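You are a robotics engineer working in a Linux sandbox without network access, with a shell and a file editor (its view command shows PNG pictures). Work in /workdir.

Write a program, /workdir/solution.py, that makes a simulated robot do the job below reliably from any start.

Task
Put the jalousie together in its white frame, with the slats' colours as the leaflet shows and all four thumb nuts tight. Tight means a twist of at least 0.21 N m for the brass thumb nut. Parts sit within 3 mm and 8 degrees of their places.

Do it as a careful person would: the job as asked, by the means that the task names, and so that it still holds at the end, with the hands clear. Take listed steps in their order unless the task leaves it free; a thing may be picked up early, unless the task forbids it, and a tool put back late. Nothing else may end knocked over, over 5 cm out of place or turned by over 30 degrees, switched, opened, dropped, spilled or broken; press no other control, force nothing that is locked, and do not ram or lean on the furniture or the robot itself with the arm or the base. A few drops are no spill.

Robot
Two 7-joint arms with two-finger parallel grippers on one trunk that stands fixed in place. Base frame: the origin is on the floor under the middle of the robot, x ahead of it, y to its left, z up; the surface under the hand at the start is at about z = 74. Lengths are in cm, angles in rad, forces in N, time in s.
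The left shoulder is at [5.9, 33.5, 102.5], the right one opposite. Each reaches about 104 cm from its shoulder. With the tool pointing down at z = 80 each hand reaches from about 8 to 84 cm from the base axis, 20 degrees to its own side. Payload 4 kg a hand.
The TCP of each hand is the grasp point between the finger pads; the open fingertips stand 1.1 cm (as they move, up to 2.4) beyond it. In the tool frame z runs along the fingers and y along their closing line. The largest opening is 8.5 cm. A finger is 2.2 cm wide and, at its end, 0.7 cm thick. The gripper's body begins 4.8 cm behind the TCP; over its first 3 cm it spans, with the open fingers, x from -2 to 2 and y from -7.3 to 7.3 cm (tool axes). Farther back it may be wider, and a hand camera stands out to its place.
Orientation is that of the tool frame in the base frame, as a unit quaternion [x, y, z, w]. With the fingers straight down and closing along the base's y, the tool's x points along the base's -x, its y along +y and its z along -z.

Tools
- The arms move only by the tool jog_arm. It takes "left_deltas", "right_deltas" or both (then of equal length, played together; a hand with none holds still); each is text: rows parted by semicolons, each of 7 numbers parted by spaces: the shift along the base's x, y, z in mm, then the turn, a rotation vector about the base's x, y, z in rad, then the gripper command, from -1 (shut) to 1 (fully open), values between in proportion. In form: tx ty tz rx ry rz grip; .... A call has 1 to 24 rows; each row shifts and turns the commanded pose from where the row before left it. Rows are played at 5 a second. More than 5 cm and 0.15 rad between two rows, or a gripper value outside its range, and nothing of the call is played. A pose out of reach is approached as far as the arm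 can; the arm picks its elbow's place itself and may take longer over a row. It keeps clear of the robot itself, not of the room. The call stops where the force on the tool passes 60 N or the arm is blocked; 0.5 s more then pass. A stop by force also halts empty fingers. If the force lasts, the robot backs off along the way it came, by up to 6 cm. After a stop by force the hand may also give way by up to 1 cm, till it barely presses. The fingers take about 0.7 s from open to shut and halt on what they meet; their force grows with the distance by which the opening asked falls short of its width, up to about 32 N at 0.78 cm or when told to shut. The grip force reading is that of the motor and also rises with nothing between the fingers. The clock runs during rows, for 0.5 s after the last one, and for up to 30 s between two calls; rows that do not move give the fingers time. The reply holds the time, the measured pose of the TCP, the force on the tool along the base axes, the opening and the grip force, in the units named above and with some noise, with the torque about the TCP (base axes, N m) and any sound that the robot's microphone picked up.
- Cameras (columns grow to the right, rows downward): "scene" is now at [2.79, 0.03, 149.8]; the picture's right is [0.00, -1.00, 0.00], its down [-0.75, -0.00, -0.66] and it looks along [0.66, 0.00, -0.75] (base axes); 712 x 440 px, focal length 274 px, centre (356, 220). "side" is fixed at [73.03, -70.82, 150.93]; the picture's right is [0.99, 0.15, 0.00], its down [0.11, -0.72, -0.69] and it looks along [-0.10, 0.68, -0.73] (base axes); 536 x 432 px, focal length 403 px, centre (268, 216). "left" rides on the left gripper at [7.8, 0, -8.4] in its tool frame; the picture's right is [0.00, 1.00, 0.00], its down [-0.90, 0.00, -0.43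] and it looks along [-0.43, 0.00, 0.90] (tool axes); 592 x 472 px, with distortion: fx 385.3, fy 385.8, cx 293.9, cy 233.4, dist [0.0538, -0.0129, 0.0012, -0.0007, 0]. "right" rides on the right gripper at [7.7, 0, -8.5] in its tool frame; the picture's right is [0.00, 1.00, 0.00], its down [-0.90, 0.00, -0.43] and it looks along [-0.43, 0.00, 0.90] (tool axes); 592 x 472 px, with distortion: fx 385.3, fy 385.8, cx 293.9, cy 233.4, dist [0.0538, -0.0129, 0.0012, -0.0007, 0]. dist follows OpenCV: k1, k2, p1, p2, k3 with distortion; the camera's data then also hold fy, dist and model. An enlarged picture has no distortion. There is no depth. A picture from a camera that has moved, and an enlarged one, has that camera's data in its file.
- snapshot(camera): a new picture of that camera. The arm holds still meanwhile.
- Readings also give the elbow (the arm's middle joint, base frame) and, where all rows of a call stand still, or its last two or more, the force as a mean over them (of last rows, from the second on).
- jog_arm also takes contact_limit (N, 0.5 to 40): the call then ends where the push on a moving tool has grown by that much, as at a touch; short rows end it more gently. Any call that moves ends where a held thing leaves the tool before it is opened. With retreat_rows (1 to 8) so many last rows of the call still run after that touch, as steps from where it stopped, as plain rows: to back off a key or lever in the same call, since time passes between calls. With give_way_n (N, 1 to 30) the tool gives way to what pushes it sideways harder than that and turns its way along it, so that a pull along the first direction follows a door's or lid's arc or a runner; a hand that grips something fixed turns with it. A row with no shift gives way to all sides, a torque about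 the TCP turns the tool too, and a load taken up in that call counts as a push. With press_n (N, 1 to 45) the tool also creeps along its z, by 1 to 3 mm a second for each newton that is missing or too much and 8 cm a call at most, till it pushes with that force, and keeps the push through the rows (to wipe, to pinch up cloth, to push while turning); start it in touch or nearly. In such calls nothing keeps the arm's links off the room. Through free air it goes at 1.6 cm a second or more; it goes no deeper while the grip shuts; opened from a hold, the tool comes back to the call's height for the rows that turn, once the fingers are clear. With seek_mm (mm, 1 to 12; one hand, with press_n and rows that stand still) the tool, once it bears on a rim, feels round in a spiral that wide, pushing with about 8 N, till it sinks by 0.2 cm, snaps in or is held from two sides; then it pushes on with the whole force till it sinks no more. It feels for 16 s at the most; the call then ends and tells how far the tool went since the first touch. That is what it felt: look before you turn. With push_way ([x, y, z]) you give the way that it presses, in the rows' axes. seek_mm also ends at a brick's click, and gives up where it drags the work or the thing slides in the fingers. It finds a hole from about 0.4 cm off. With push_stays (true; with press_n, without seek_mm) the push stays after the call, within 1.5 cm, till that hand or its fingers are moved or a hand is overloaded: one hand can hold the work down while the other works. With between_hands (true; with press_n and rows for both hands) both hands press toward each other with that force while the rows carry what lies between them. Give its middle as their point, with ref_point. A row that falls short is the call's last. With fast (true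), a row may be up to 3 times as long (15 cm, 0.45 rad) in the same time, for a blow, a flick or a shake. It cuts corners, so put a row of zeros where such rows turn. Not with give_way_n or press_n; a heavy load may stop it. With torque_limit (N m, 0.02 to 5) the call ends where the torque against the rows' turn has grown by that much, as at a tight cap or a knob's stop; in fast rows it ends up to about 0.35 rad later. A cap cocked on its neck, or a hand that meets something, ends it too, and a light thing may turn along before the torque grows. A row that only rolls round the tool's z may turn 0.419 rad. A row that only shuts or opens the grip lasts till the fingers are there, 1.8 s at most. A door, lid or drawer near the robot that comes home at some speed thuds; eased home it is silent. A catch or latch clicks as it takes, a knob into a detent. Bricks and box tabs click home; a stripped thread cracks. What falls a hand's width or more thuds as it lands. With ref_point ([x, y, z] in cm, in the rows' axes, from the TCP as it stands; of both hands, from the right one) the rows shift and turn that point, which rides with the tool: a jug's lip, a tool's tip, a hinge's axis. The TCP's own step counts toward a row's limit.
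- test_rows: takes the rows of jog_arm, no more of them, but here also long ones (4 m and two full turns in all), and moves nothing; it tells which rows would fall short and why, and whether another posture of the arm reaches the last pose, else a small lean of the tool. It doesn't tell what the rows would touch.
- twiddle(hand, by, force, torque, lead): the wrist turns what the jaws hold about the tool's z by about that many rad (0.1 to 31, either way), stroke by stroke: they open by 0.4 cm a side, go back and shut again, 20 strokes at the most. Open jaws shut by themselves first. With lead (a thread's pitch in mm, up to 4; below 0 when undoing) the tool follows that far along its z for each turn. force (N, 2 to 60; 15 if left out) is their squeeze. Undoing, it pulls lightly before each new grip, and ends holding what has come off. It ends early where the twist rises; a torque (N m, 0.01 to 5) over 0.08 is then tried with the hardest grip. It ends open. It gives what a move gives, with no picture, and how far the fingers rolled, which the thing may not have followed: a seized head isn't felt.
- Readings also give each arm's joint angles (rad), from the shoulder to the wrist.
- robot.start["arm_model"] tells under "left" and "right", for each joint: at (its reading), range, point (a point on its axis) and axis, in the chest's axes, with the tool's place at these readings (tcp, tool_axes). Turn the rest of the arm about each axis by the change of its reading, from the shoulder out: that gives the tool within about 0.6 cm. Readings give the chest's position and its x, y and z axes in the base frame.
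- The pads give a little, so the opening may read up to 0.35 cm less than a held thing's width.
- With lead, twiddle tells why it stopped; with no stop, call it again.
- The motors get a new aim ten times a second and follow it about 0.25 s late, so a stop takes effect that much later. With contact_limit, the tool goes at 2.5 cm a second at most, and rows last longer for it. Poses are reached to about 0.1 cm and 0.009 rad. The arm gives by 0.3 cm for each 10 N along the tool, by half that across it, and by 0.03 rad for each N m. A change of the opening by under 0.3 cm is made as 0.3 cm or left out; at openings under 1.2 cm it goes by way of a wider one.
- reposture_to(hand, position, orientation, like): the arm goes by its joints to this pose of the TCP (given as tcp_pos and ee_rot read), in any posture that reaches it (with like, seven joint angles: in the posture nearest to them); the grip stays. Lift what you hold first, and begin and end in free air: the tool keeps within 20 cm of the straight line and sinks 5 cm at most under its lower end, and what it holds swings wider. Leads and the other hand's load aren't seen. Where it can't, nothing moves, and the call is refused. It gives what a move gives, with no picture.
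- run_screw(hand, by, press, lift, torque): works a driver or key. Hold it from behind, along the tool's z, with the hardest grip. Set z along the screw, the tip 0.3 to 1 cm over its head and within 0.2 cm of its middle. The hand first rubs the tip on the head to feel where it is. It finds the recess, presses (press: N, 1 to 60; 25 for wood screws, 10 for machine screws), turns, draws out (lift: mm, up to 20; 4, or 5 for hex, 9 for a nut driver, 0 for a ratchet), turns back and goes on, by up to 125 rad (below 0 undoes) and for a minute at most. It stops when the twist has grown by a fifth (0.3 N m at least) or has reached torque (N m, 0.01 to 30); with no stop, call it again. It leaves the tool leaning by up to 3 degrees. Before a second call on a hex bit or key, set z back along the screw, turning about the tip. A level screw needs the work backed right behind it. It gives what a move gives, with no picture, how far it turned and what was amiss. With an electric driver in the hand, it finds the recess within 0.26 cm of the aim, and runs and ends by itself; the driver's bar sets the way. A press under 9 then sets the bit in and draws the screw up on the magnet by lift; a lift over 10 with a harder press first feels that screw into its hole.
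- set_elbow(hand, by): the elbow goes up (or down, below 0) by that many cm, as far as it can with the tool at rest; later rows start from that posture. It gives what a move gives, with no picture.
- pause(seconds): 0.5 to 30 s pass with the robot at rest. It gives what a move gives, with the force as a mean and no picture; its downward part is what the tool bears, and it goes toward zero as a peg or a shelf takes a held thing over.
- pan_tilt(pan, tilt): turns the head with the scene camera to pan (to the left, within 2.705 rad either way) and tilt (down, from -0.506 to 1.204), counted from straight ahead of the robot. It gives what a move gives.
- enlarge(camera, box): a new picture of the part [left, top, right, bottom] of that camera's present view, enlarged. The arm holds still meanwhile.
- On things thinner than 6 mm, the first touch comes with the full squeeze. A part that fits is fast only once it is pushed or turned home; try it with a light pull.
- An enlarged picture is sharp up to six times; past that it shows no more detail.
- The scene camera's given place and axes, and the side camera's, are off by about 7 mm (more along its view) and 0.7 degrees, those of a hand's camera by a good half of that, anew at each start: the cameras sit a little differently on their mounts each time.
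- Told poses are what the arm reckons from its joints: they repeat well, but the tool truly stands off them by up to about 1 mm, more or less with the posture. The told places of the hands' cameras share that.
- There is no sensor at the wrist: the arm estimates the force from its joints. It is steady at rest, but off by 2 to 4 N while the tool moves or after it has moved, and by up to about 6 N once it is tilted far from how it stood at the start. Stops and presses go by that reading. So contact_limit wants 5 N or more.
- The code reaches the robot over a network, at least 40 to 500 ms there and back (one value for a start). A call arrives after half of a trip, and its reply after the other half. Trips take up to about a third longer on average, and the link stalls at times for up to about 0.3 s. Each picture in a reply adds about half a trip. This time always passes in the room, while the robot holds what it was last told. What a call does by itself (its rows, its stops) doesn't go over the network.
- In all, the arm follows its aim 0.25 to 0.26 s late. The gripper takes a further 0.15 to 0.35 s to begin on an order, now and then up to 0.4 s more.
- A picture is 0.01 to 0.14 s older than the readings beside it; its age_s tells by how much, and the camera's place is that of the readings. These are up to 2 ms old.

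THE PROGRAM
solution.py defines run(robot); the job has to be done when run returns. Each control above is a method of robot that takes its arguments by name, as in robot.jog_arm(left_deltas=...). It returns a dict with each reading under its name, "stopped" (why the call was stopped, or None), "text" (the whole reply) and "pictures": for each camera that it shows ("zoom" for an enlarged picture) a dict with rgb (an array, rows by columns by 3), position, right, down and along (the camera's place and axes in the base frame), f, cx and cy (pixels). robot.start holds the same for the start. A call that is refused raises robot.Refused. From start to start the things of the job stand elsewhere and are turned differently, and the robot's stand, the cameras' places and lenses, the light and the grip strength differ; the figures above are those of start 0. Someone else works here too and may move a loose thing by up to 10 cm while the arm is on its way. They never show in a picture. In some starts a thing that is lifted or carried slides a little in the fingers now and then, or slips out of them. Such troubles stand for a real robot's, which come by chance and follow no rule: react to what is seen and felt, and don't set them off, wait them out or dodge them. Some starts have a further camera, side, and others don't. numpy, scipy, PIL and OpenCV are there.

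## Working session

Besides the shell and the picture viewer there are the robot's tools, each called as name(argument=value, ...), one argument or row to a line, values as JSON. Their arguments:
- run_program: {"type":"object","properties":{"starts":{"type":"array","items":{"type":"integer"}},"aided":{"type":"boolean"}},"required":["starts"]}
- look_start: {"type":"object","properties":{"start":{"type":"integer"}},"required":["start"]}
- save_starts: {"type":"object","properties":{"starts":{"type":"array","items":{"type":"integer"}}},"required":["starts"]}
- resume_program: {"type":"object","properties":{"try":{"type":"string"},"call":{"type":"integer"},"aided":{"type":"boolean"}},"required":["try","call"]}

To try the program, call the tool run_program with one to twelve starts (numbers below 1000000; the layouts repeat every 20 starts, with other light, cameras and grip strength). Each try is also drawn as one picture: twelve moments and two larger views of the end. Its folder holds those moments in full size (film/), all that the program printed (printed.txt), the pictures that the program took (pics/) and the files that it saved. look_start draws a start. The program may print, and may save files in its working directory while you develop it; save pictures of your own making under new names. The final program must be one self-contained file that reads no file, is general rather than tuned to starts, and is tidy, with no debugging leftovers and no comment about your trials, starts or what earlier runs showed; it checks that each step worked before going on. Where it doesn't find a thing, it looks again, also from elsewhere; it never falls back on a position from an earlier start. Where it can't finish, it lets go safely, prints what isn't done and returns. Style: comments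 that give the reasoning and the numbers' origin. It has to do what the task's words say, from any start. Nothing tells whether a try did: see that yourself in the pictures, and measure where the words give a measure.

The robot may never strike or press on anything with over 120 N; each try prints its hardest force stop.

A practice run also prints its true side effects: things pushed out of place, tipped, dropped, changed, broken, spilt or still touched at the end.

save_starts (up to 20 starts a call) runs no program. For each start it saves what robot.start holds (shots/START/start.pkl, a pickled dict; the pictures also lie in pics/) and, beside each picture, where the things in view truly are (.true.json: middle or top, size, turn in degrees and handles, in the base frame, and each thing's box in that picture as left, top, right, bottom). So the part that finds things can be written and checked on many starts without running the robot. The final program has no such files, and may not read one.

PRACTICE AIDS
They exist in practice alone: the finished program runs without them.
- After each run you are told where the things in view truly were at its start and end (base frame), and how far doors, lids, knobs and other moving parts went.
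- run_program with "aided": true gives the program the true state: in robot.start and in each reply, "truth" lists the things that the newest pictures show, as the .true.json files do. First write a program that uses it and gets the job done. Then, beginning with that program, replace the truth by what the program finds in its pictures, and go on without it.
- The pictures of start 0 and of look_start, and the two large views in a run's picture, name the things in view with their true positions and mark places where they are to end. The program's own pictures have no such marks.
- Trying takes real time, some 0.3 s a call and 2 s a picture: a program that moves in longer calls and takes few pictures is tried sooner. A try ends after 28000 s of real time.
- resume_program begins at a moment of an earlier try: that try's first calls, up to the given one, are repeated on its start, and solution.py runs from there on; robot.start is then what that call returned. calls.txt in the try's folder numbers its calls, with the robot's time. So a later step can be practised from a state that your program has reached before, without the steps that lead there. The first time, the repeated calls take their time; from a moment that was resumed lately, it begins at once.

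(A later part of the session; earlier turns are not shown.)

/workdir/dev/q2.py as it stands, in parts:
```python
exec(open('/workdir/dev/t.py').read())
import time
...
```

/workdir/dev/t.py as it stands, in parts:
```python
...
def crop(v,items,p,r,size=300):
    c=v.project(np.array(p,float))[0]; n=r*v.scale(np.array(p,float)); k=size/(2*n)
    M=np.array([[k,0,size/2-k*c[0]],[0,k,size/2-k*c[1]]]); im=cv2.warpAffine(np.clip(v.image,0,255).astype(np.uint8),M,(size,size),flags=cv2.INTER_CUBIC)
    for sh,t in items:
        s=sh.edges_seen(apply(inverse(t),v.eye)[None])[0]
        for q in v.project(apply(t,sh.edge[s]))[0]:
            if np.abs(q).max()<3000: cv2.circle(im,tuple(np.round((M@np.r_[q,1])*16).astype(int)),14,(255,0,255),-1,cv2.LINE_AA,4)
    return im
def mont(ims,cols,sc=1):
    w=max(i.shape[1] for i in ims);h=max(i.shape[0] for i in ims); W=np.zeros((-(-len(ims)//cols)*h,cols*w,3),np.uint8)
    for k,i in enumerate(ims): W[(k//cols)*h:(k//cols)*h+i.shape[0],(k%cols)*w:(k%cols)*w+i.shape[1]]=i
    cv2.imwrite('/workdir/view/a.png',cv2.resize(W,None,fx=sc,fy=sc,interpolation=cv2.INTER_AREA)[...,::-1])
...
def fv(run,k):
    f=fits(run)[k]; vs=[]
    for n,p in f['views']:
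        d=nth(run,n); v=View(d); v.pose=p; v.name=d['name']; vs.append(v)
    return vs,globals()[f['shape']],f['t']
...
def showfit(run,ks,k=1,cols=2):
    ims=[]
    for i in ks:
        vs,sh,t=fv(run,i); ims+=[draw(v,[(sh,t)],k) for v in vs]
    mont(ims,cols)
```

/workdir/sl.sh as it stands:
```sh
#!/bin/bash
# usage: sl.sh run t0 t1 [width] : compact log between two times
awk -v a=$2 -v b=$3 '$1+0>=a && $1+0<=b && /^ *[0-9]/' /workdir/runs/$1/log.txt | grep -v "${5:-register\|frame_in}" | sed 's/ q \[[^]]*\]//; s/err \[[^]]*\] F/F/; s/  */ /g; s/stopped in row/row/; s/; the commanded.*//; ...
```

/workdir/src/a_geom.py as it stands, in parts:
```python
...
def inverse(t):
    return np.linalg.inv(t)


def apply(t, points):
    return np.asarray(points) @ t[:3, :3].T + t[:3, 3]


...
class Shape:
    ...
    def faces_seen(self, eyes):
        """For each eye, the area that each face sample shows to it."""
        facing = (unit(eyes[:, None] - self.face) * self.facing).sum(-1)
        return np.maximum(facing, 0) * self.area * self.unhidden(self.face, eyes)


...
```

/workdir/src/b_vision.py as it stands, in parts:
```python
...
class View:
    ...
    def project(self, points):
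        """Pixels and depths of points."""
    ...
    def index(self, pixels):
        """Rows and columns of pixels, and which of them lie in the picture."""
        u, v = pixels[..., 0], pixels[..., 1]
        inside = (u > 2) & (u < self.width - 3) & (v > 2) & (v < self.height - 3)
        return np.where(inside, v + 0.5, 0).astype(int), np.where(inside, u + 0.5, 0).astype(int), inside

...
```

```bash
cd /workdir && ./sl.sh 016_start19 1001 1075 220; echo; ./sl.sh 016_start10 662 830 220; echo; ./sl.sh 016_start12 657 860 200
```

```text
1001.4 best_of nut [61.3 -17.81 80.11][0. -0.4 0.8] (101, [48], [0.89, 0.95]) 0.1s TRUE [61.3, -17.9, 80.2] yaw 90.0 tilt 0 err [-0. 0.09 -0.09]
1001.4 STEP 13 the near left nut call 574
1001.4 blobs nut 49 [[38.0, -40.0, 75.0], [60.0, -54.0, 75.0]]
1001.4 detect nut [37.93 -40.05 74.56][0.1 -0.3 -25.5] (102, [49], [0.98, 0.95]) 1.2s TRUE [38.0, -40.1, 74.9] yaw -175.0 tilt 0 err [-0.07 0.05 -0.34]
1001.4 detect nut None (103, [49], [0.96, 0.94]) 0.9s 
1001.4 detect nut None (104, [49], [0.42, 1.0]) 0.9s 
1001.4 blobs nut 50 [[41.0, -13.0, 75.0]]
1001.4 detect nut [41.42 -13.23 74.61][-1. 0.4 97.5] (105, [50], [0.94, 0.99]) 0.9s TRUE [41.4, -13.3, 74.9] yaw 68.0 tilt 0 err [0.02 0.07 -0.29]
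1014.8 detect nut [41.3 -13.23 74.83][1.7 1.9 37.2] (106, [51, 52], [0.95, 0.94]) 1.8s TRUE [41.4, -13.3, 74.9] yaw 68.0 tilt 0 err [-0.1 0.07 -0.07]
1014.8 plan nut [41.3 -13.2 74.8] 0.0s right cost 1.3 w 2.5 grip [-0. 0. 1.95][-0. 0. 30.] skew 0 goal [46.56 7.01 80.83][0. 0. 74.9]
1020.9 detect nut None (107, [53], [0.96, 0.17]) 0.5s 
1020.9 TROUBLE the nut isn't where it was
1028.4 blobs nut 55 [[38.0, -40.0, 75.0], [59.0, -53.0, 75.0]]
1028.4 detect nut [37.9 -40. 74.63][0.1 -0.2 -25.5] (108, [55], [0.98, 0.95]) 1.3s TRUE [38.0, -40.1, 74.9] yaw -175.0 tilt 0 err [-0.1 0.1 -0.27]
1028.4 detect nut None (109, [55], [0.98, 0.99]) 0.8s 
1028.4 detect nut None (110, [55], [0.41, 1.0]) 0.8s 
1028.4 blobs nut 56 [[41.0, -13.0, 75.0]]
1028.4 detect nut None (111, [56], [0.51, 1.0]) 0.8s 
1028.4 blobs nut 57 []
1040.5 detect nut [37.91 -40.02 74.83][-0.4 1.1 -25.2] (112, [58, 59], [0.91, 0.69]) 1.7s TRUE [38.0, -40.1, 74.9] yaw -175.0 tilt 0 err [-0.09 0.08 -0.07]
1040.5 plan nut [37.9 -40. 74.8] 0.0s right cost 2.7 w 2.5 grip [-0. 0. 1.95][-0. 0. 30.] skew 0 goal [46.56 7.01 80.83][0. 0. 74.9]
1046.3 detect nut None (113, [60], [0.95, 0.4]) 0.2s 
1046.3 TROUBLE the nut isn't where it was
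1051.9 blobs nut 62 [[38.0, -40.0, 75.0], [59.0, -54.0, 75.0]]
1051.9 detect nut [37.65 -39.73 75.13][0.2 0.4 -25.5] (114, [62], [0.96, 0.94]) 0.7s TRUE [38.0, -40.1, 74.9] yaw -175.0 tilt 0 err [-0.35 0.37 0.23]
1051.9 detect nut None (115, [62], [0.96, 0.96]) 0.7s 
1051.9 detect nut None (116, [62], [0.38, 0.91]) 0.7s 
1051.9 blobs nut 63 [[42.0, -13.0, 75.0]]
1051.9 detect nut [41.38 -13.21 74.69][1. -0.2 -82.4] (117, [63], [0.95, 0.99]) 0.8s TRUE [41.4, -13.3, 74.9] yaw 68.0 tilt 0 err [-0.02 0.09 -0.21]
1064.4 detect nut [41.31 -13.22 74.9 ][2.2 2.2 36.4] (118, [64, 65], [0.92, 0.95]) 1.6s TRUE [41.4, -13.3, 74.9] yaw 68.0 tilt 0 err [-0.09 0.08 -0. ]
1064.4 plan nut [41.3 -13.2 74.9] 0.0s right cost 1.1 w 2.5 grip [-0. 0. 1.95][-0. 0. 30.] skew 0 goal [46.56 7.01 80.83][0. 0. 74.9]
1070.4 detect nut None (119, [66], [0.93, 0.17]) 0.3s 
1070.4 TROUBLE the nut isn't where it was

 662.6 best_of nut [71.42 1.81 80.19][0.2 -0.3 3.3] (91, [39], [0.88, 1.0]) 0.1s TRUE [71.5, 1.9, 80.2] yaw 32.0 tilt 0 err [-0.08 -0.09 -0.01]
 662.6 STEP 12 the far right nut call 411
 662.6 blobs nut 40 [[74.0, -61.0, 75.0], [48.0, -53.0, 75.0], [48.0, -43.0, 75.0], [72.0, -52.0, 75.0], [67.0, -59.0, 75.0], [73.0, -57.0, 75.0], [64.0, -57.0, 75.0], [64.0, -61.0, 75.0]]
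 662.6 detect nut None (92, [40], [0.64, 0.86]) 1.3s 
 662.6 detect nut [47.91 -52.39 75.4 ][0.2 -0.3 49.5] (93, [40], [0.95, 0.94]) 1.2s TRUE [48.2, -52.7, 74.9] yaw -101.0 tilt 0 err [-0.29 0.31 0.5 ]
 662.6 detect nut None (94, [40], [0.94, 0.94]) 1.2s 
 662.6 detect nut [47.28 -43.31 74.3 ][1. 0.5 -172.1] (95, [40], [1.0, 0.95]) 0.8s TRUE [46.9, -42.9, 74.9] yaw 38.0 tilt 0 err [0.38 -0.41 -0.6 ]
 662.6 detect nut None (96, [40], [1.0, 0.95]) 0.8s 
 662.6 detect nut [70.74 -51.66 75.15][0.3 -0.1 4.3] (97, [40], [1.0, 0.93]) 0.8s TRUE [70.9, -51.8, 74.9] yaw -146.0 tilt 0 err [-0.16 0.14 0.25]
 675.0 detect nut [70.99 -51.87 75.59][176.7 -1.3 -115.4] (98, [41, 42], [0.64, 1.0]) 2.2s TRUE [70.9, -51.8, 74.9] yaw -146.0 tilt 0 err [0.09 -0.07 0.69]
 675.0 plan nut [71. -51.9 75.6] 0.0s None
 675.0 plan nut [71. -51.9 75.6] 0.8s right cost 24.2 w 2.8 grip [1.62 0.43 -0.62][180. 60. -165.] skew 0 goal [50.53 11.39 75.43][120. -90. 0.]
 683.5 detect nut None (99, [43], [0.5, 0.96]) 0.3s 
 683.5 TROUBLE the nut isn't where it was
 691.2 blobs nut 45 [[74.0, -61.0, 75.0], [48.0, -53.0, 75.0], [48.0, -43.0, 75.0], [71.0, -52.0, 75.0], [67.0, -59.0, 75.0], [64.0, -61.0, 75.0]]
 691.2 detect nut None (100, [45], [0.52, 0.97]) 1.3s 
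 691.2 detect nut [48.05 -52.55 75.18][0.2 0. -10.5] (101, [45], [0.93, 0.95]) 1.2s TRUE [48.2, -52.7, 74.9] yaw -101.0 tilt 0 err [-0.15 0.15 0.28]
 691.2 detect nut None (102, [45], [0.94, 0.94]) 1.1s 
 691.2 detect nut [46.94 -42.99 74.85][-0.4 0. 8.2] (103, [45], [1.0, 0.95]) 1.1s TRUE [46.9, -42.9, 74.9] yaw 38.0 tilt 0 err [0.04 -0.09 -0.05]
 691.2 detect nut None (104, [45], [1.0, 0.95]) 1.1s 
 691.2 detect nut [70.79 -51.7 75.1 ][0.3 -0.1 4.4] (105, [45], [1.0, 0.93]) 1.1s TRUE [70.9, -51.8, 74.9] yaw -146.0 tilt 0 err [-0.11 0.1 0.2 ]
 704.4 detect nut None (106, [46, 47], [0.6, 1.0]) 2.4s 
 711.3 blobs nut 48 [[71.0, -52.0, 75.0], [74.0, -62.0, 75.0], [64.0, -61.0, 75.0], [73.0, -57.0, 75.0], [66.0, -60.0, 75.0], [62.0, -64.0, 75.0], [64.0, -64.0, 75.0]]
 716.7 detect nut [70.99 -51.88 75.59][177.4 3.7 -55.7] (107, [49, 50], [0.64, 1.0]) 2.8s TRUE [70.9, -51.8, 74.9] yaw -146.0 tilt 0 err [0.09 -0.08 0.69]
 716.7 plan nut [71. -51.9 75.6] 0.0s None
 716.7 plan nut [71. -51.9 75.6] 0.9s right cost 24.5 w 2.8 grip [1.62 0.43 -0.62][180. 60. -165.] skew 0 goal [50.53 11.39 75.43][120. -90. 0.]
 725.9 detect nut None (108, [51], [0.49, 0.95]) 0.4s 
 725.9 TROUBLE the nut isn't where it was
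 733.5 blobs nut 53 [[48.0, -53.0, 75.0], [74.0, -61.0, 75.0], [48.0, -43.0, 75.0], [71.0, -52.0, 75.0], [67.0, -59.0, 75.0], [73.0, -57.0, 75.0], [64.0, -60.0, 75.0]]
 733.5 detect nut [47.93 -52.41 75.37][0.2 -0.3 49.5] (109, [53], [0.94, 0.95]) 1.1s TRUE [48.2, -52.7, 74.9] yaw -101.0 tilt 0 err [-0.27 0.29 0.47]
 733.5 detect nut None (110, [53], [0.96, 0.94]) 1.2s 
 733.5 detect nut None (111, [53], [0.58, 0.96]) 1.4s 
 733.5 detect nut [46.81 -42.87 75.05][0.3 -0.1 -171.8] (112, [53], [1.0, 0.95]) 1.1s TRUE [46.9, -42.9, 74.9] yaw 38.0 tilt 0 err [-0.09 0.03 0.15]
 733.5 detect nut None (113, [53], [1.0, 0.95]) 0.9s 
 733.5 detect nut [70.77 -51.68 75.13][-0.3 0.1 -175.7] (114, [53], [1.0, 0.93]) 0.9s TRUE [70.9, -51.8, 74.9] yaw -146.0 tilt 0 err [-0.13 0.12 0.23]
 746.3 detect nut [70.98 -51.88 75.58][176.8 1.8 -55.6] (115, [54, 55], [0.63, 1.0]) 2.3s TRUE [70.9, -51.8, 74.9] yaw -146.0 tilt 0 err [0.08 -0.08 0.68]
 746.3 plan nut [71. -51.9 75.6] 0.0s None
 746.3 plan nut [71. -51.9 75.6] 0.9s right cost 24.1 w 2.8 grip [1.62 0.43 -0.62][180. 60. -165.] skew 0 goal [50.53 11.39 75.43][120. -90. 0.]
 755.2 detect nut None (116, [56], [0.47, 0.97]) 0.5s 
 755.2 TROUBLE the nut isn't where it was
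 762.8 blobs nut 58 [[74.0, -61.0, 75.0], [48.0, -53.0, 75.0], [48.0, -43.0, 75.0], [71.0, -52.0, 75.0], [67.0, -59.0, 75.0], [64.0, -60.0, 75.0], [64.0, -57.0, 75.0], [73.0, -57.0, 75.0]]
 762.8 detect nut None (117, [58], [0.43, 0.96]) 1.1s 
 762.8 detect nut [47.85 -52.32 75.5 ][0.5 0.1 -10.4] (118, [58], [0.96, 0.94]) 0.9s TRUE [48.2, -52.7, 74.9] yaw -101.0 tilt 0 err [-0.35 0.38 0.6 ]
 762.8 detect nut None (119, [58], [0.96, 0.94]) 1.0s 
 762.8 detect nut [46.95 -43. 74.83][0.5 0.2 -171.7] (120, [58], [1.0, 0.95]) 0.8s TRUE [46.9, -42.9, 74.9] yaw 38.0 tilt 0 err [0.05 -0.1 -0.07]
 762.8 detect nut None (121, [58], [1.0, 0.95]) 0.8s 
 762.8 detect nut [70.67 -51.61 75.23][0.3 0. 4.3] (122, [58], [0.99, 0.93]) 1.2s TRUE [70.9, -51.8, 74.9] yaw -146.0 tilt 0 err [-0.23 0.19 0.33]
 775.0 detect nut [71. -51.86 75.61][177.3 2.2 -55.7] (123, [59, 60], [0.64, 1.0]) 2.2s TRUE [70.9, -51.8, 74.9] yaw -146.0 tilt 0 err [0.1 -0.06 0.71]
 775.0 plan nut [71. -51.9 75.6] 0.0s None
 775.0 plan nut [71. -51.9 75.6] 0.9s right cost 24.2 w 2.8 grip [1.62 0.43 -0.62][180. 60. -165.] skew 0 goal [50.53 11.39 75.43][120. -90. 0.]
 783.9 detect nut [70.98 -51.93 75.61][177. -1. -115.5] (124, [61], [0.53, 0.95]) 0.3s TRUE [70.9, -51.8, 74.9] yaw -146.0 tilt 0 err [0.08 -0.13 0.71]
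 790.6 feel right short -0.01 F [-0.9 0.7 -1.4] 
 792.0 held right gap 2.6 24.3 TRUE [71.2, -51.7, 74.9] yaw -135.0 tilt 1 err [-0.21 -0.24 0.71]
 793.5 feel right short 0.00 F [0.9 1.5 -3.1] TRUE [71.3, -51.7, 76.2] yaw -136.0 tilt 1 err [-0.21 -0.21 0.69]
 805.0 STOP row 8 (right hand): touch
 805.0 feel right short 0.40 F [0.3 -1.3 1.3] TRUE [51.0, 10.9, 75.4] yaw -145.0 tilt 89 err [-0.45 0.52 0.29]
 823.6 detect nut [50.81 10.67 75.22][90. 30.3 -148.8] (125, [62, 63], [0.83, 0.72]) 2.9s TRUE [50.8, 10.7, 75.3] yaw -149.0 tilt 90 err [0.01 -0.03 -0.08]
 823.6 plan nut [50.8 10.7 75.2] 0.0s None
 823.6 plan nut [50.8 10.7 75.2] 0.9s right cost 15.6 w 2.9 grip [-0.84 -1.45 1.31][-0. -60. 60.] skew 0 goal [50.53 11.39 74.89][0. 0. -90.]

 657.5 best_of nut [81.43 1.89 80.17][-0.1 -0.1 45. ] (86, [36], [0.93, 0.95]) 0.1s TRUE [81.5, 1.9, 80.2] yaw -165.0 tilt 0 err [-0.07 -0.01 -0.03]
 657.5 STEP 12 the far right nut call 342
 657.5 blobs nut 37 [[59.0, -48.0, 75.0], [69.0, -51.0, 75.0], [78.0, -53.0, 75.0], [78.0, -60.0, 75.0]]
 657.5 detect nut [59.22 -48.12 74.4 ][0.4 1.4 137.3] (87, [37], [0.92, 0.97]) 1.2s TRUE [58.7, -47.8, 74.9] yaw -12.0 tilt 0 err [0.52 -0.32 -0.5 ]
 657.5 detect nut None (88, [37], [1.0, 0.97]) 1.1s 
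 657.5 detect nut [69.33 -51.36 74.34][-0.8 -0.3 50.7] (89, [37], [0.95, 0.97]) 0.9s TRUE [68.7, -51.0, 74.9] yaw -99.0 tilt 0 err [0.63 -0.36 -0.56]
 657.5 detect nut None (90, [37], [0.96, 0.95]) 0.8s 
 657.5 detect nut [77.99 -52.57 74.56][-0.1 0.3 109. ] (91, [37], [0.99, 0.96]) 0.8s TRUE [77.5, -52.3, 74.9] yaw -161.0 tilt 0 err [0.49 -0.27 -0.34]
 670.8 detect nut None (92, [38, 39], [0.53, 0.99]) 2.5s 
 678.9 blobs nut 40 [[78.0, -53.0, 75.0], [78.0, -60.0, 75.0]]
 686.9 detect nut [77.52 -52.32 74.79][0.6 0.9 49.2] (93, [41, 42], [0.95, 0.97]) 3.5s TRUE [77.5, -52.3, 74.9] yaw -161.0 tilt 0 err [0.02 -0.02 -0.11]
 686.9 plan nut [77.5 -52.3 74.8] 0.1s right cost 4.8 w 2.5 grip [-0.55 -0.32 2.09][-0. -20. 30.] skew 0 goal [81.47 -22.92 80.9 ][0. 0. 15.1]
 694.0 detect nut [77.55 -52.3 74.79][-1.1 0.1 -71. ] (94, [43], [1.0, 1.0]) 0.4s TRUE [77.5, -52.3, 74.9] yaw -161.0 tilt 0 err [0.05 0. -0.11]
 701.9 feel right short -0.10 F [0.5 -1.3 0. ] 
 703.3 held right gap 2.51 38.8 TRUE [77.5, -52.3, 74.9] yaw -161.0 tilt 0 err [0.02 -0.04 -0.1 ]
 704.9 feel right short 0.07 F [0.7 0.2 -1.3] TRUE [77.6, -52.4, 76.0] yaw -161.0 tilt 1 err [-0.03 0.01 -0.11]
 707.9 STOP row 9 (right hand): the held thing left the tool
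 707.9 TROUBLE a nut slipped out of the right hand
 714.7 blobs nut 45 [[59.0, -48.0, 75.0], [69.0, -51.0, 75.0], [76.0, -37.0, 76.0], [78.0, -60.0, 75.0]]
 714.7 detect nut [59.37 -48.26 74.2 ][0.6 1.5 137.3] (95, [45], [0.93, 0.97]) 1.4s TRUE [58.7, -47.8, 74.9] yaw -12.0 tilt 0 err [0.67 -0.46 -0.7 ]
 714.7 detect nut None (96, [45], [1.0, 0.97]) 1.3s 
 714.7 detect nut [68.95 -51.07 74.76][-0.5 -0.3 50.7] (97, [45], [0.95, 0.97]) 1.2s TRUE [68.7, -51.0, 74.9] yaw -99.0 tilt 0 err [0.25 -0.07 -0.14]
 714.7 detect nut None (98, [45], [0.96, 0.96]) 1.2s 
 714.7 detect nut [75.54 -36.62 76.58][-178.5 1.8 156.5] (99, [45], [0.87, 1.0]) 1.2s TRUE [76.3, -37.1, 75.7] yaw 67.0 tilt 180 err [-0.76 0.48 0.88]
 730.0 detect nut [76.37 -37.06 75.7 ][179.9 1.3 -82.5] (100, [46, 47], [0.68, 1.0]) 1.7s TRUE [76.3, -37.1, 75.7] yaw 67.0 tilt 180 err [0.07 0.04 -0. ]
 730.0 plan nut [76.4 -37.1 75.7] 0.0s None
 730.0 plan nut [76.4 -37.1 75.7] 1.1s None
 730.0 TROUBLE the nut lies where no grip fits
 741.1 blobs nut 49 [[59.0, -48.0, 75.0], [76.0, -37.0, 76.0], [69.0, -51.0, 75.0], [79.0, -60.0, 75.0]]
 741.1 detect nut [59.44 -48.31 74.12][0.6 1.6 137.2] (101, [49], [0.93, 0.97]) 1.1s TRUE [58.7, -47.8, 74.9] yaw -12.0 tilt 0 err [0.74 -0.51 -0.78]
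 741.1 detect nut None (102, [49], [0.99, 0.97]) 0.8s 
 741.1 detect nut [75.59 -36.64 76.54][178.8 -1.7 -23.6] (103, [49], [0.86, 1.0]) 0.8s TRUE [76.3, -37.1, 75.7] yaw 67.0 tilt 180 err [-0.71 0.46 0.84]
 741.1 detect nut None (104, [49], [0.88, 1.0]) 0.8s 
 741.1 detect nut [68.97 -51.08 74.74][-0.5 -0.2 50.6] (105, [49], [0.95, 0.97]) 0.9s TRUE [68.7, -51.0, 74.9] yaw -99.0 tilt 0 err [0.27 -0.08 -0.16]
 754.4 detect nut [76.37 -37.07 75.74][-178.3 1.2 -21.8] (106, [50, 51], [0.71, 1.0]) 2.7s TRUE [76.3, -37.1, 75.7] yaw 67.0 tilt 180 err [0.07 0.03 0.04]
 754.4 plan nut [76.4 -37.1 75.7] 0.0s None
 754.4 plan nut [76.4 -37.1 75.7] 1.1s None
 754.4 TROUBLE the nut lies where no grip fits
 766.6 blobs nut 53 [[59.0, -48.0, 75.0], [69.0, -51.0, 75.0], [76.0, -37.0, 76.0], [79.0, -60.0, 75.0]]
 766.6 detect nut [59.19 -48.09 74.44][0.5 1.1 137.3] (107, [53], [0.89, 0.97]) 0.8s TRUE [58.7, -47.8, 74.9] yaw -12.0 tilt 0 err [0.49 -0.29 -0.46]
 766.6 detect nut None (108, [53], [0.99, 0.97]) 0.8s 
 766.6 detect nut [68.89 -51.02 74.83][-0.4 -0.2 50.7] (109, [53], [0.95, 0.97]) 0.8s TRUE [68.7, -51.0, 74.9] yaw -99.0 tilt 0 err [0.19 -0.02 -0.07]
 766.6 detect nut None (110, [53], [0.96, 0.96]) 0.8s 
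 766.6 detect nut [75.81 -36.76 76.31][-178.8 2.1 156.6] (111, [53], [0.85, 1.0]) 0.8s TRUE [76.3, -37.1, 75.7] yaw 67.0 tilt 180 err [-0.49 0.34 0.61]
 779.0 detect nut [58.81 -47.77 74.87][0.7 -0.3 18.2] (112, [54, 55], [0.94, 0.95]) 1.8s TRUE [58.7, -47.8, 74.9] yaw -12.0 tilt 0 err [0.11 0.03 -0.03]
 779.0 plan nut [58.8 -47.8 74.9] 0.0s right cost 5.8 w 2.5 grip [-0.55 -0.32 2.09][-0. -20. 30.] skew 0 goal [81.47 -22.92 80.9 ][0. 0. 15.1]
 786.4 detect nut [58.8 -47.82 74.86][0.7 -0.2 17.8] (113, [56], [1.0, 0.95]) 0.3s TRUE [58.7, -47.8, 74.9] yaw -12.0 tilt 0 err [0.1 -0.02 -0.04]
 794.2 feel right short -0.02 F [0.6 -0.4 0.8] 
 795.8 held right gap 2.51 39.6 TRUE [58.7, -47.8, 74.9] yaw -12.0 tilt 0 err [0.04 0.04 -0.04]
 797.4 feel right short -0.04 F [-0.3 -1.7 -0.9] TRUE [58.7, -47.8, 76.1] yaw -12.0 tilt 0 err [0.06 0. 0.01]
 801.3 gauge [0.01 -0.04 0.08 0.08 0.86 -0.02] (115, [57], [0.92, 0.88]) TRUE [81.5, -23.0, 83.3] yaw -15.0 tilt 1 err [0.01 0.06 0.06]
 807.6 STOP row 6 (right hand): touch
 807.6 feel right short 0.73 F [-0.4 -0.3 1.6] TRUE [81.5, -23.0, 81.5] yaw -15.0 tilt 1 err [-0.02 0.04 0.03]
 814.6 STOP row 7 (right hand): touch
 814.6 feel right short 0.73 F [-0.8 -0.6 0.9] TRUE [81.6, -22.8, 81.5] yaw -15.0 tilt 1 err [-0.05 -0. 0.03]
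 821.8 STOP row 8 (right hand): touch
 821.8 feel right short 0.57 F [0.6 -0.2 0.1] TRUE [81.3, -22.9, 81.3] yaw -15.0 tilt 1 err [0.03 0.02 0.07]
 823.2 gauge [0.02 0.01 0. -0.11 0.23 -0.05] (117, [58], [0.92, 0.9]) TRUE [81.4, -22.8, 82.4] yaw -15.0 tilt 1 err [0.06 0.03 0.07]
 827.3 STOP row 6 (right hand): touch
 827.3 feel right short 0.70 F [-2.1 -0.6 -0.1] TRUE [81.3, -23.0, 81.4] yaw -15.0 tilt 1 err [0.06 0.02 0.09]
 834.2 STOP row 6 (right hand): touch
 834.2 feel right short 0.76 F [-0.8 0.1 0.5] TRUE [81.5, -23.0, 81.5] yaw -15.0 tilt 1 err [0.02 0.03 0.05]
 841.3 STOP row 7 (right hand): touch
 841.3 feel right short 0.73 F [0.2 0.1 1.4] TRUE [81.4, -22.7, 81.5] yaw -15.0 tilt 1 err [0.05 0.03 0.03]
 842.5 gauge [0. 0. -0.01 0.46 0.38 -0.04] (119, [59], [0.89, 0.88]) TRUE [81.5, -22.7, 82.3] yaw -14.0 tilt 1 err [0.01 0.04 0.07]
 849.0 feel right short 0.15 F [6.2 -0.8 0.5] TRUE [81.3, -22.9, 80.9] yaw -15.0 tilt 0 err [0.04 -0. 0.04]
```

```bash
cd /workdir && cat > dev/q4.py <<'E'
exec(open('/workdir/dev/t.py').read())
ims=[]
for run,ks in (('016_start19',[106,107,113]),('016_start10',[98,99]),('016_start12',[92,100,115]),('016_start0',[129]),('016_start6',[121])):
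    for k in ks:
        vs,sh,t=fv(run,k)
        for v in vs:
            ims.append(crop(v,[(sh,t)],t[:3,3],3.2,280))
            a=sh.faces_seen(apply(inverse(t),v.eye)[None])[0]>0
            r,c,ins=v.index(v.project(apply(t,sh.face[a]))[0]); px=v.image[r[ins],c[ins]]
            print(run,k,v.name,np.percentile(px,[20,50,80],axis=0).round().tolist())
mont(ims,5)
E
python3 dev/q4.py
```

```text
016_start19 106 666_right.png [[95.0, 76.0, 14.0], [149.0, 120.0, 29.0], [192.0, 143.0, 52.0]]
016_start19 106 669_right.png [[119.0, 91.0, 5.0], [145.0, 117.0, 14.0], [187.0, 123.0, 37.0]]
016_start19 107 672_right.png [[92.0, 67.0, 7.0], [148.0, 123.0, 75.0], [255.0, 222.0, 154.0]]
016_start19 113 690_right.png [[98.0, 69.0, 7.0], [149.0, 120.0, 75.0], [255.0, 209.0, 122.0]]
016_start10 98 493_right.png [[142.0, 100.0, 2.0], [151.0, 103.0, 3.0], [159.0, 109.0, 4.0]]
016_start10 98 497_right.png [[159.0, 111.0, 3.0], [165.0, 114.0, 4.0], [169.0, 115.0, 5.0]]
016_start10 99 500_right.png [[141.0, 114.0, 17.0], [213.0, 167.0, 30.0], [254.0, 199.0, 52.0]]
016_start12 92 421_right.png [[146.0, 105.0, 3.0], [152.0, 107.0, 6.0], [155.0, 118.0, 65.0]]
016_start12 92 424_right.png [[89.0, 67.0, 8.0], [163.0, 117.0, 12.0], [179.0, 129.0, 18.0]]
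016_start12 100 456_right.png [[122.0, 80.0, 4.0], [144.0, 99.0, 7.0], [160.0, 108.0, 15.0]]
016_start12 100 459_right.png [[141.0, 87.0, 1.0], [160.0, 101.0, 4.0], [191.0, 125.0, 16.0]]
016_start12 115 496_right.png [[78.0, 54.0, 2.0], [111.0, 76.0, 16.0], [164.0, 133.0, 94.0]]
016_start0 129 950_zoom.png [[75.0, 40.0, 5.0], [92.0, 51.0, 13.0], [101.0, 57.0, 22.0]]
016_start6 121 908_zoom.png [[90.0, 69.0, 1.0], [100.0, 70.0, 3.0], [103.0, 85.0, 44.0]]
```

View /workdir/view/a.png

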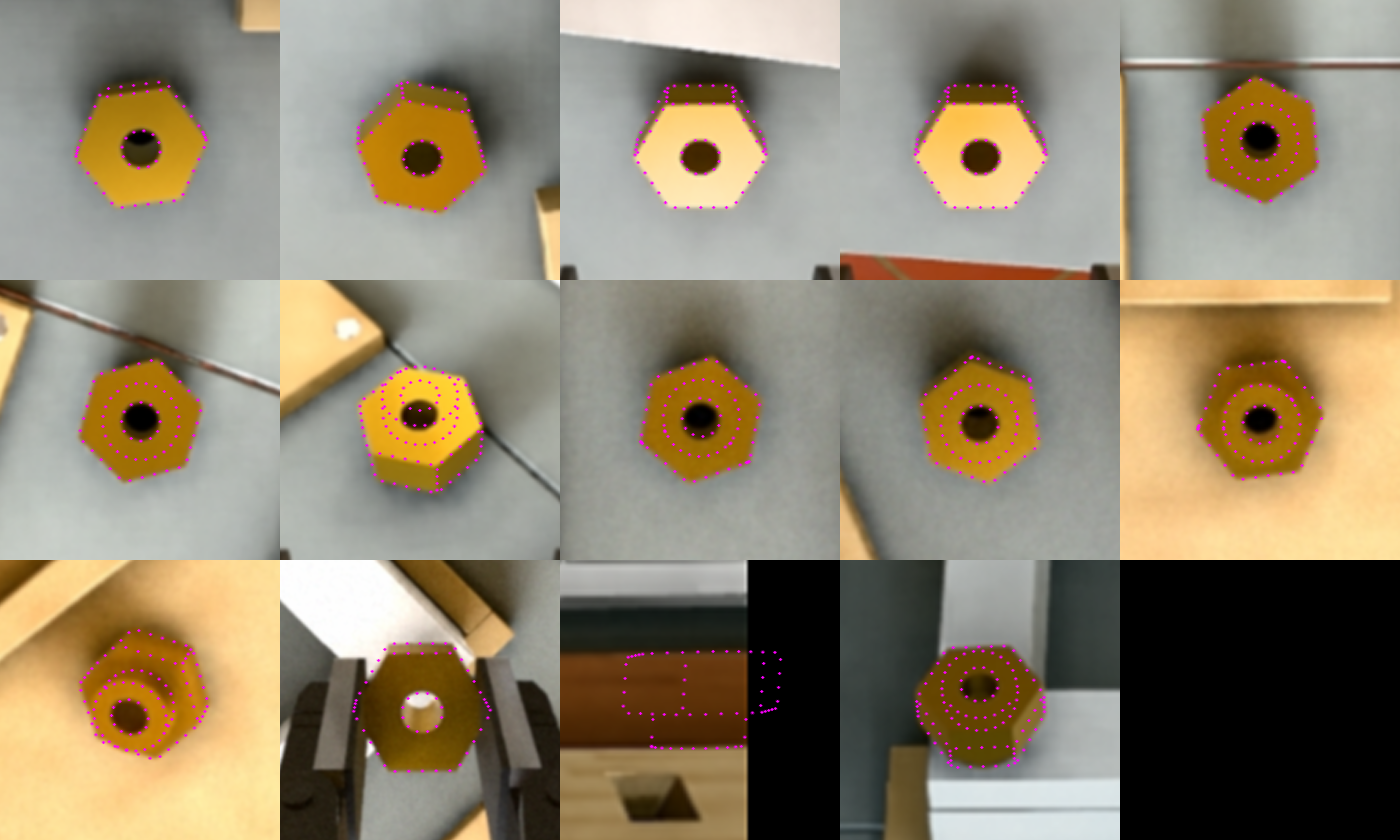

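```bash
cd /workdir && for r in 0 10 14 6 19 12; do d=runs/016_start$r; echo $r $(stat -c '%y' $d/s00.pkl $d/s09.pkl $d/s11.pkl $d/s12.pkl $d/s13.pkl $d/s14.pkl $d/end.pkl $d/film.png $d/solution.py| cut -c12-19); done; ls -la --time-style=full-iso runs/016_start0/pics | head -5;  ls -la --time-style=full-iso runs/016_start0/pics | tail -3; ps aux --sort=-%cpu | head -5; du -sh runs; df -h /workdir | tail -1
```

```text
0 18:02:02 18:04:05 18:07:04 18:27:54 18:45:33 19:02:13 19:08:56 00:00:00 18:02:00
10 18:01:56 18:03:38 18:06:06 18:25:16 18:44:16 18:55:17 19:03:38 00:00:00 18:01:55
14 18:02:01 18:03:49 18:06:21 18:22:57 18:37:43 18:53:25 19:03:27 00:00:00 18:02:00
6 18:02:47 18:04:54 18:07:33 18:27:57 18:46:21 19:01:56 19:09:13 00:00:00 18:02:46
19 18:01:56 18:03:41 18:06:23 18:24:04 18:39:39 18:45:33 18:51:24 00:00:00 18:01:55
12 18:02:50 18:04:46 18:06:58 18:25:34 18:46:40 19:02:04 19:04:23 00:00:00 18:02:48
total 27184
drwxr-xr-x 2 agent agent   4096 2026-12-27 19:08:56.026585296 +0000 .
drwxr-xr-x 4 agent agent   4096 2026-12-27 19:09:51.332823164 +0000 ..
-rw-r--r-- 1 agent agent    273 1970-01-01 00:00:00.000000000 +0000 000_left.json
-rw-r--r-- 1 agent agent 425707 1970-01-01 00:00:00.000000000 +0000 000_left.png
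-rw-r--r-- 1 agent agent 398631 1970-01-01 00:00:00.000000000 +0000 957_right.png
-rw-r--r-- 1 agent agent    276 1970-01-01 00:00:00.000000000 +0000 960_right.json
-rw-r--r-- 1 agent agent 397863 1970-01-01 00:00:00.000000000 +0000 960_right.png
USER       PID %CPU %MEM    VSZ   RSS TTY      STAT START   TIME COMMAND
root      3494  0.6  0.0      0     0 ?        I    17:55   0:32 [kdamond.0]
root         1  0.3  0.3  65696 13344 ?        S<Ll 13:58   1:07 /process_api --firecracker-init --addr 0.0.0.0:2024 --max-ws-buffer-size 32768 --block-local-connections --log-vsock-port 5002 --control-vsock-port 5001 --listen-vsock-port 2024 --tcp-readiness-only --auth-required
root        43  0.0  0.0      0     0 ?        SN   13:58   0:03 [khugepaged]
1.1G	runs
/dev/vda        252G  2.5G   79G   4% /
```

```bash
cd /workdir && for r in 12 0 14; do awk '$1+0>200' runs/016_start$r/log.txt | grep -A1 "register" | grep -B1 "gauge" | grep -v "^--" | sed 's/  */ /g' | cut -c1-150; done; cat > dev/q5.py <<'E'
exec(open('/workdir/dev/t.py').read())
showfit('016_start12',[114,120])
E
python3 dev/q5.py
```

```text
 249.3 register [ 0. -0.03 0. 0. -0. -0.02] (83, [35], [0.04, 0.08])
 249.3 gauge [ 0.12 0.05 0.04 0.1 -0.46 0.01] (84, [35], [0.97, 0.9]) TRUE [81.6, 1.9, 83.2] yaw -135.0 tilt 0 err [ 0.01 -0.04 0.09]
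 801.3 register [-0.02 0.06 -0.04 -0.03 -0.01 -0.21] (114, [57], [0.34, 0.3])
 801.3 gauge [ 0.01 -0.04 0.08 0.08 0.86 -0.02] (115, [57], [0.92, 0.88]) TRUE [81.5, -23.0, 83.3] yaw -15.0 tilt 1 err [0.01 0.06 0.06]
 823.2 register [ 0.03 0.03 0.02 -0.03 -0.01 -0.27] (116, [58], [0.19, 0.25])
 823.2 gauge [ 0.02 0.01 0. -0.11 0.23 -0.05] (117, [58], [0.92, 0.9]) TRUE [81.4, -22.8, 82.4] yaw -15.0 tilt 1 err [0.06 0.03 0.07]
 842.5 register [ 0.03 0.02 0.01 -0.03 -0.01 -0.3 ] (118, [59], [0.24, 0.29])
 842.5 gauge [ 0. 0. -0.01 0.46 0.38 -0.04] (119, [59], [0.89, 0.88]) TRUE [81.5, -22.7, 82.3] yaw -14.0 tilt 1 err [0.01 0.04 0.07]
1383.3 register [-0.01 -0.01 0.05 0.01 -0. -0.4 ] (148, [88], [0.98, 0.89])
1383.3 gauge [ 0.03 -0.13 0.09 1.32 -1.62 -0.07] (149, [88], [0.97, 0.9]) TRUE [66.8, 1.7, 83.5] yaw -30.0 tilt 2 err [-0.03 -0.08 -0.02]
 220.9 register [-0.05 -0. 0.03 -0. 0.06 0.03] (77, [30], [0.98, 0.94])
 220.9 gauge [ 0.11 0.04 -0.08 -0.03 0.99 -0.26] (78, [29, 30], [0.99, 0.97]) TRUE [66.6, -0.5, 82.9] yaw 90.0 tilt 0 err [ 0.01 0.14 -0.15]
 307.0 register [-0. -0.04 0. 0. -0. -0.02] (95, [41], [0.09, 0.36])
 307.0 gauge [-0. 0.05 0.18 0.58 -2.4 0.09] (96, [41], [0.92, 0.89]) TRUE [81.4, 12.1, 83.3] yaw 135.0 tilt 3 err [-0. 0.03 0.06]
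 788.2 register [-0. 0.12 0.01 0. 0.01 -0.05] (108, [47], [0.08, 0.2])
 788.2 gauge [-0.07 -0. 0.15 -0.17 0.51 0.08] (109, [47], [1.0, 0.9]) TRUE [81.3, -13.0, 83.4] yaw 105.0 tilt 1 err [-0. 0.14 -0.01]
1227.2 register [-0.1 0.01 0.06 -0.04 0.04 -0.37] (119, [53], [1.0, 0.95])
1227.2 gauge [ 0.06 0.06 0.08 -0.08 0.57 -0.2 ] (120, [53], [1.0, 0.9]) TRUE [66.6, 11.9, 83.4] yaw 179.0 tilt 1 err [ 0.04 0.06 -0.05]
1664.6 register [ 0.07 0. -0.01 0.19 -0.06 -0.44] (126, [59], [1.0, 0.91])
1664.6 gauge [ 0.04 0.06 0.17 -0.21 0.09 0.21] (127, [59], [0.98, 0.94]) TRUE [66.7, -12.9, 83.5] yaw 90.0 tilt 0 err [-0.01 0.06 0.04]
 239.8 register [ 0. -0.03 0.03 0.02 -0. 0.04] (83, [35], [0.2, 0.59])
 239.8 gauge [-0.07 0.01 0. 0.57 2.18 0.03] (84, [35], [1.0, 0.85]) TRUE [66.4, 2.0, 83.4] yaw -60.0 tilt 2 err [ 0.03 -0. 0.03]
 621.0 register [ 0.03 -0.03 -0.03 -0. -0. -0.52] (95, [43], [0.7, 0.51])
 621.0 gauge [ 0.11 0.15 0.07 -0.18 0.04 0.02] (96, [43], [0.97, 0.87]) TRUE [66.5, -23.0, 83.2] yaw 60.0 tilt 1 err [0.09 0.23 0.1 ]
 983.3 register [ 0.01 0.05 -0.03 -0.06 -0.04 -0.18] (106, [52], [0.94, 0.79])
 983.3 gauge [ 0.02 -0.02 0. 0.16 0.2 0.06] (107, [52], [0.95, 0.37]) TRUE [51.5, 1.9, 83.1] yaw 15.0 tilt 1 err [-0. -0.02 0.06]
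1338.8 register [-0.05 -0.07 0.02 -0.06 -0.12 -0.38] (114, [61], [0.98, 0.81])
1338.8 gauge [ 0.09 -0.02 0.12 1.13 -0.18 0.29] (115, [61], [1.0, 0.95]) TRUE [51.6, -22.9, 83.3] yaw 30.0 tilt 1 err [0.15 0.1 0.09]
```

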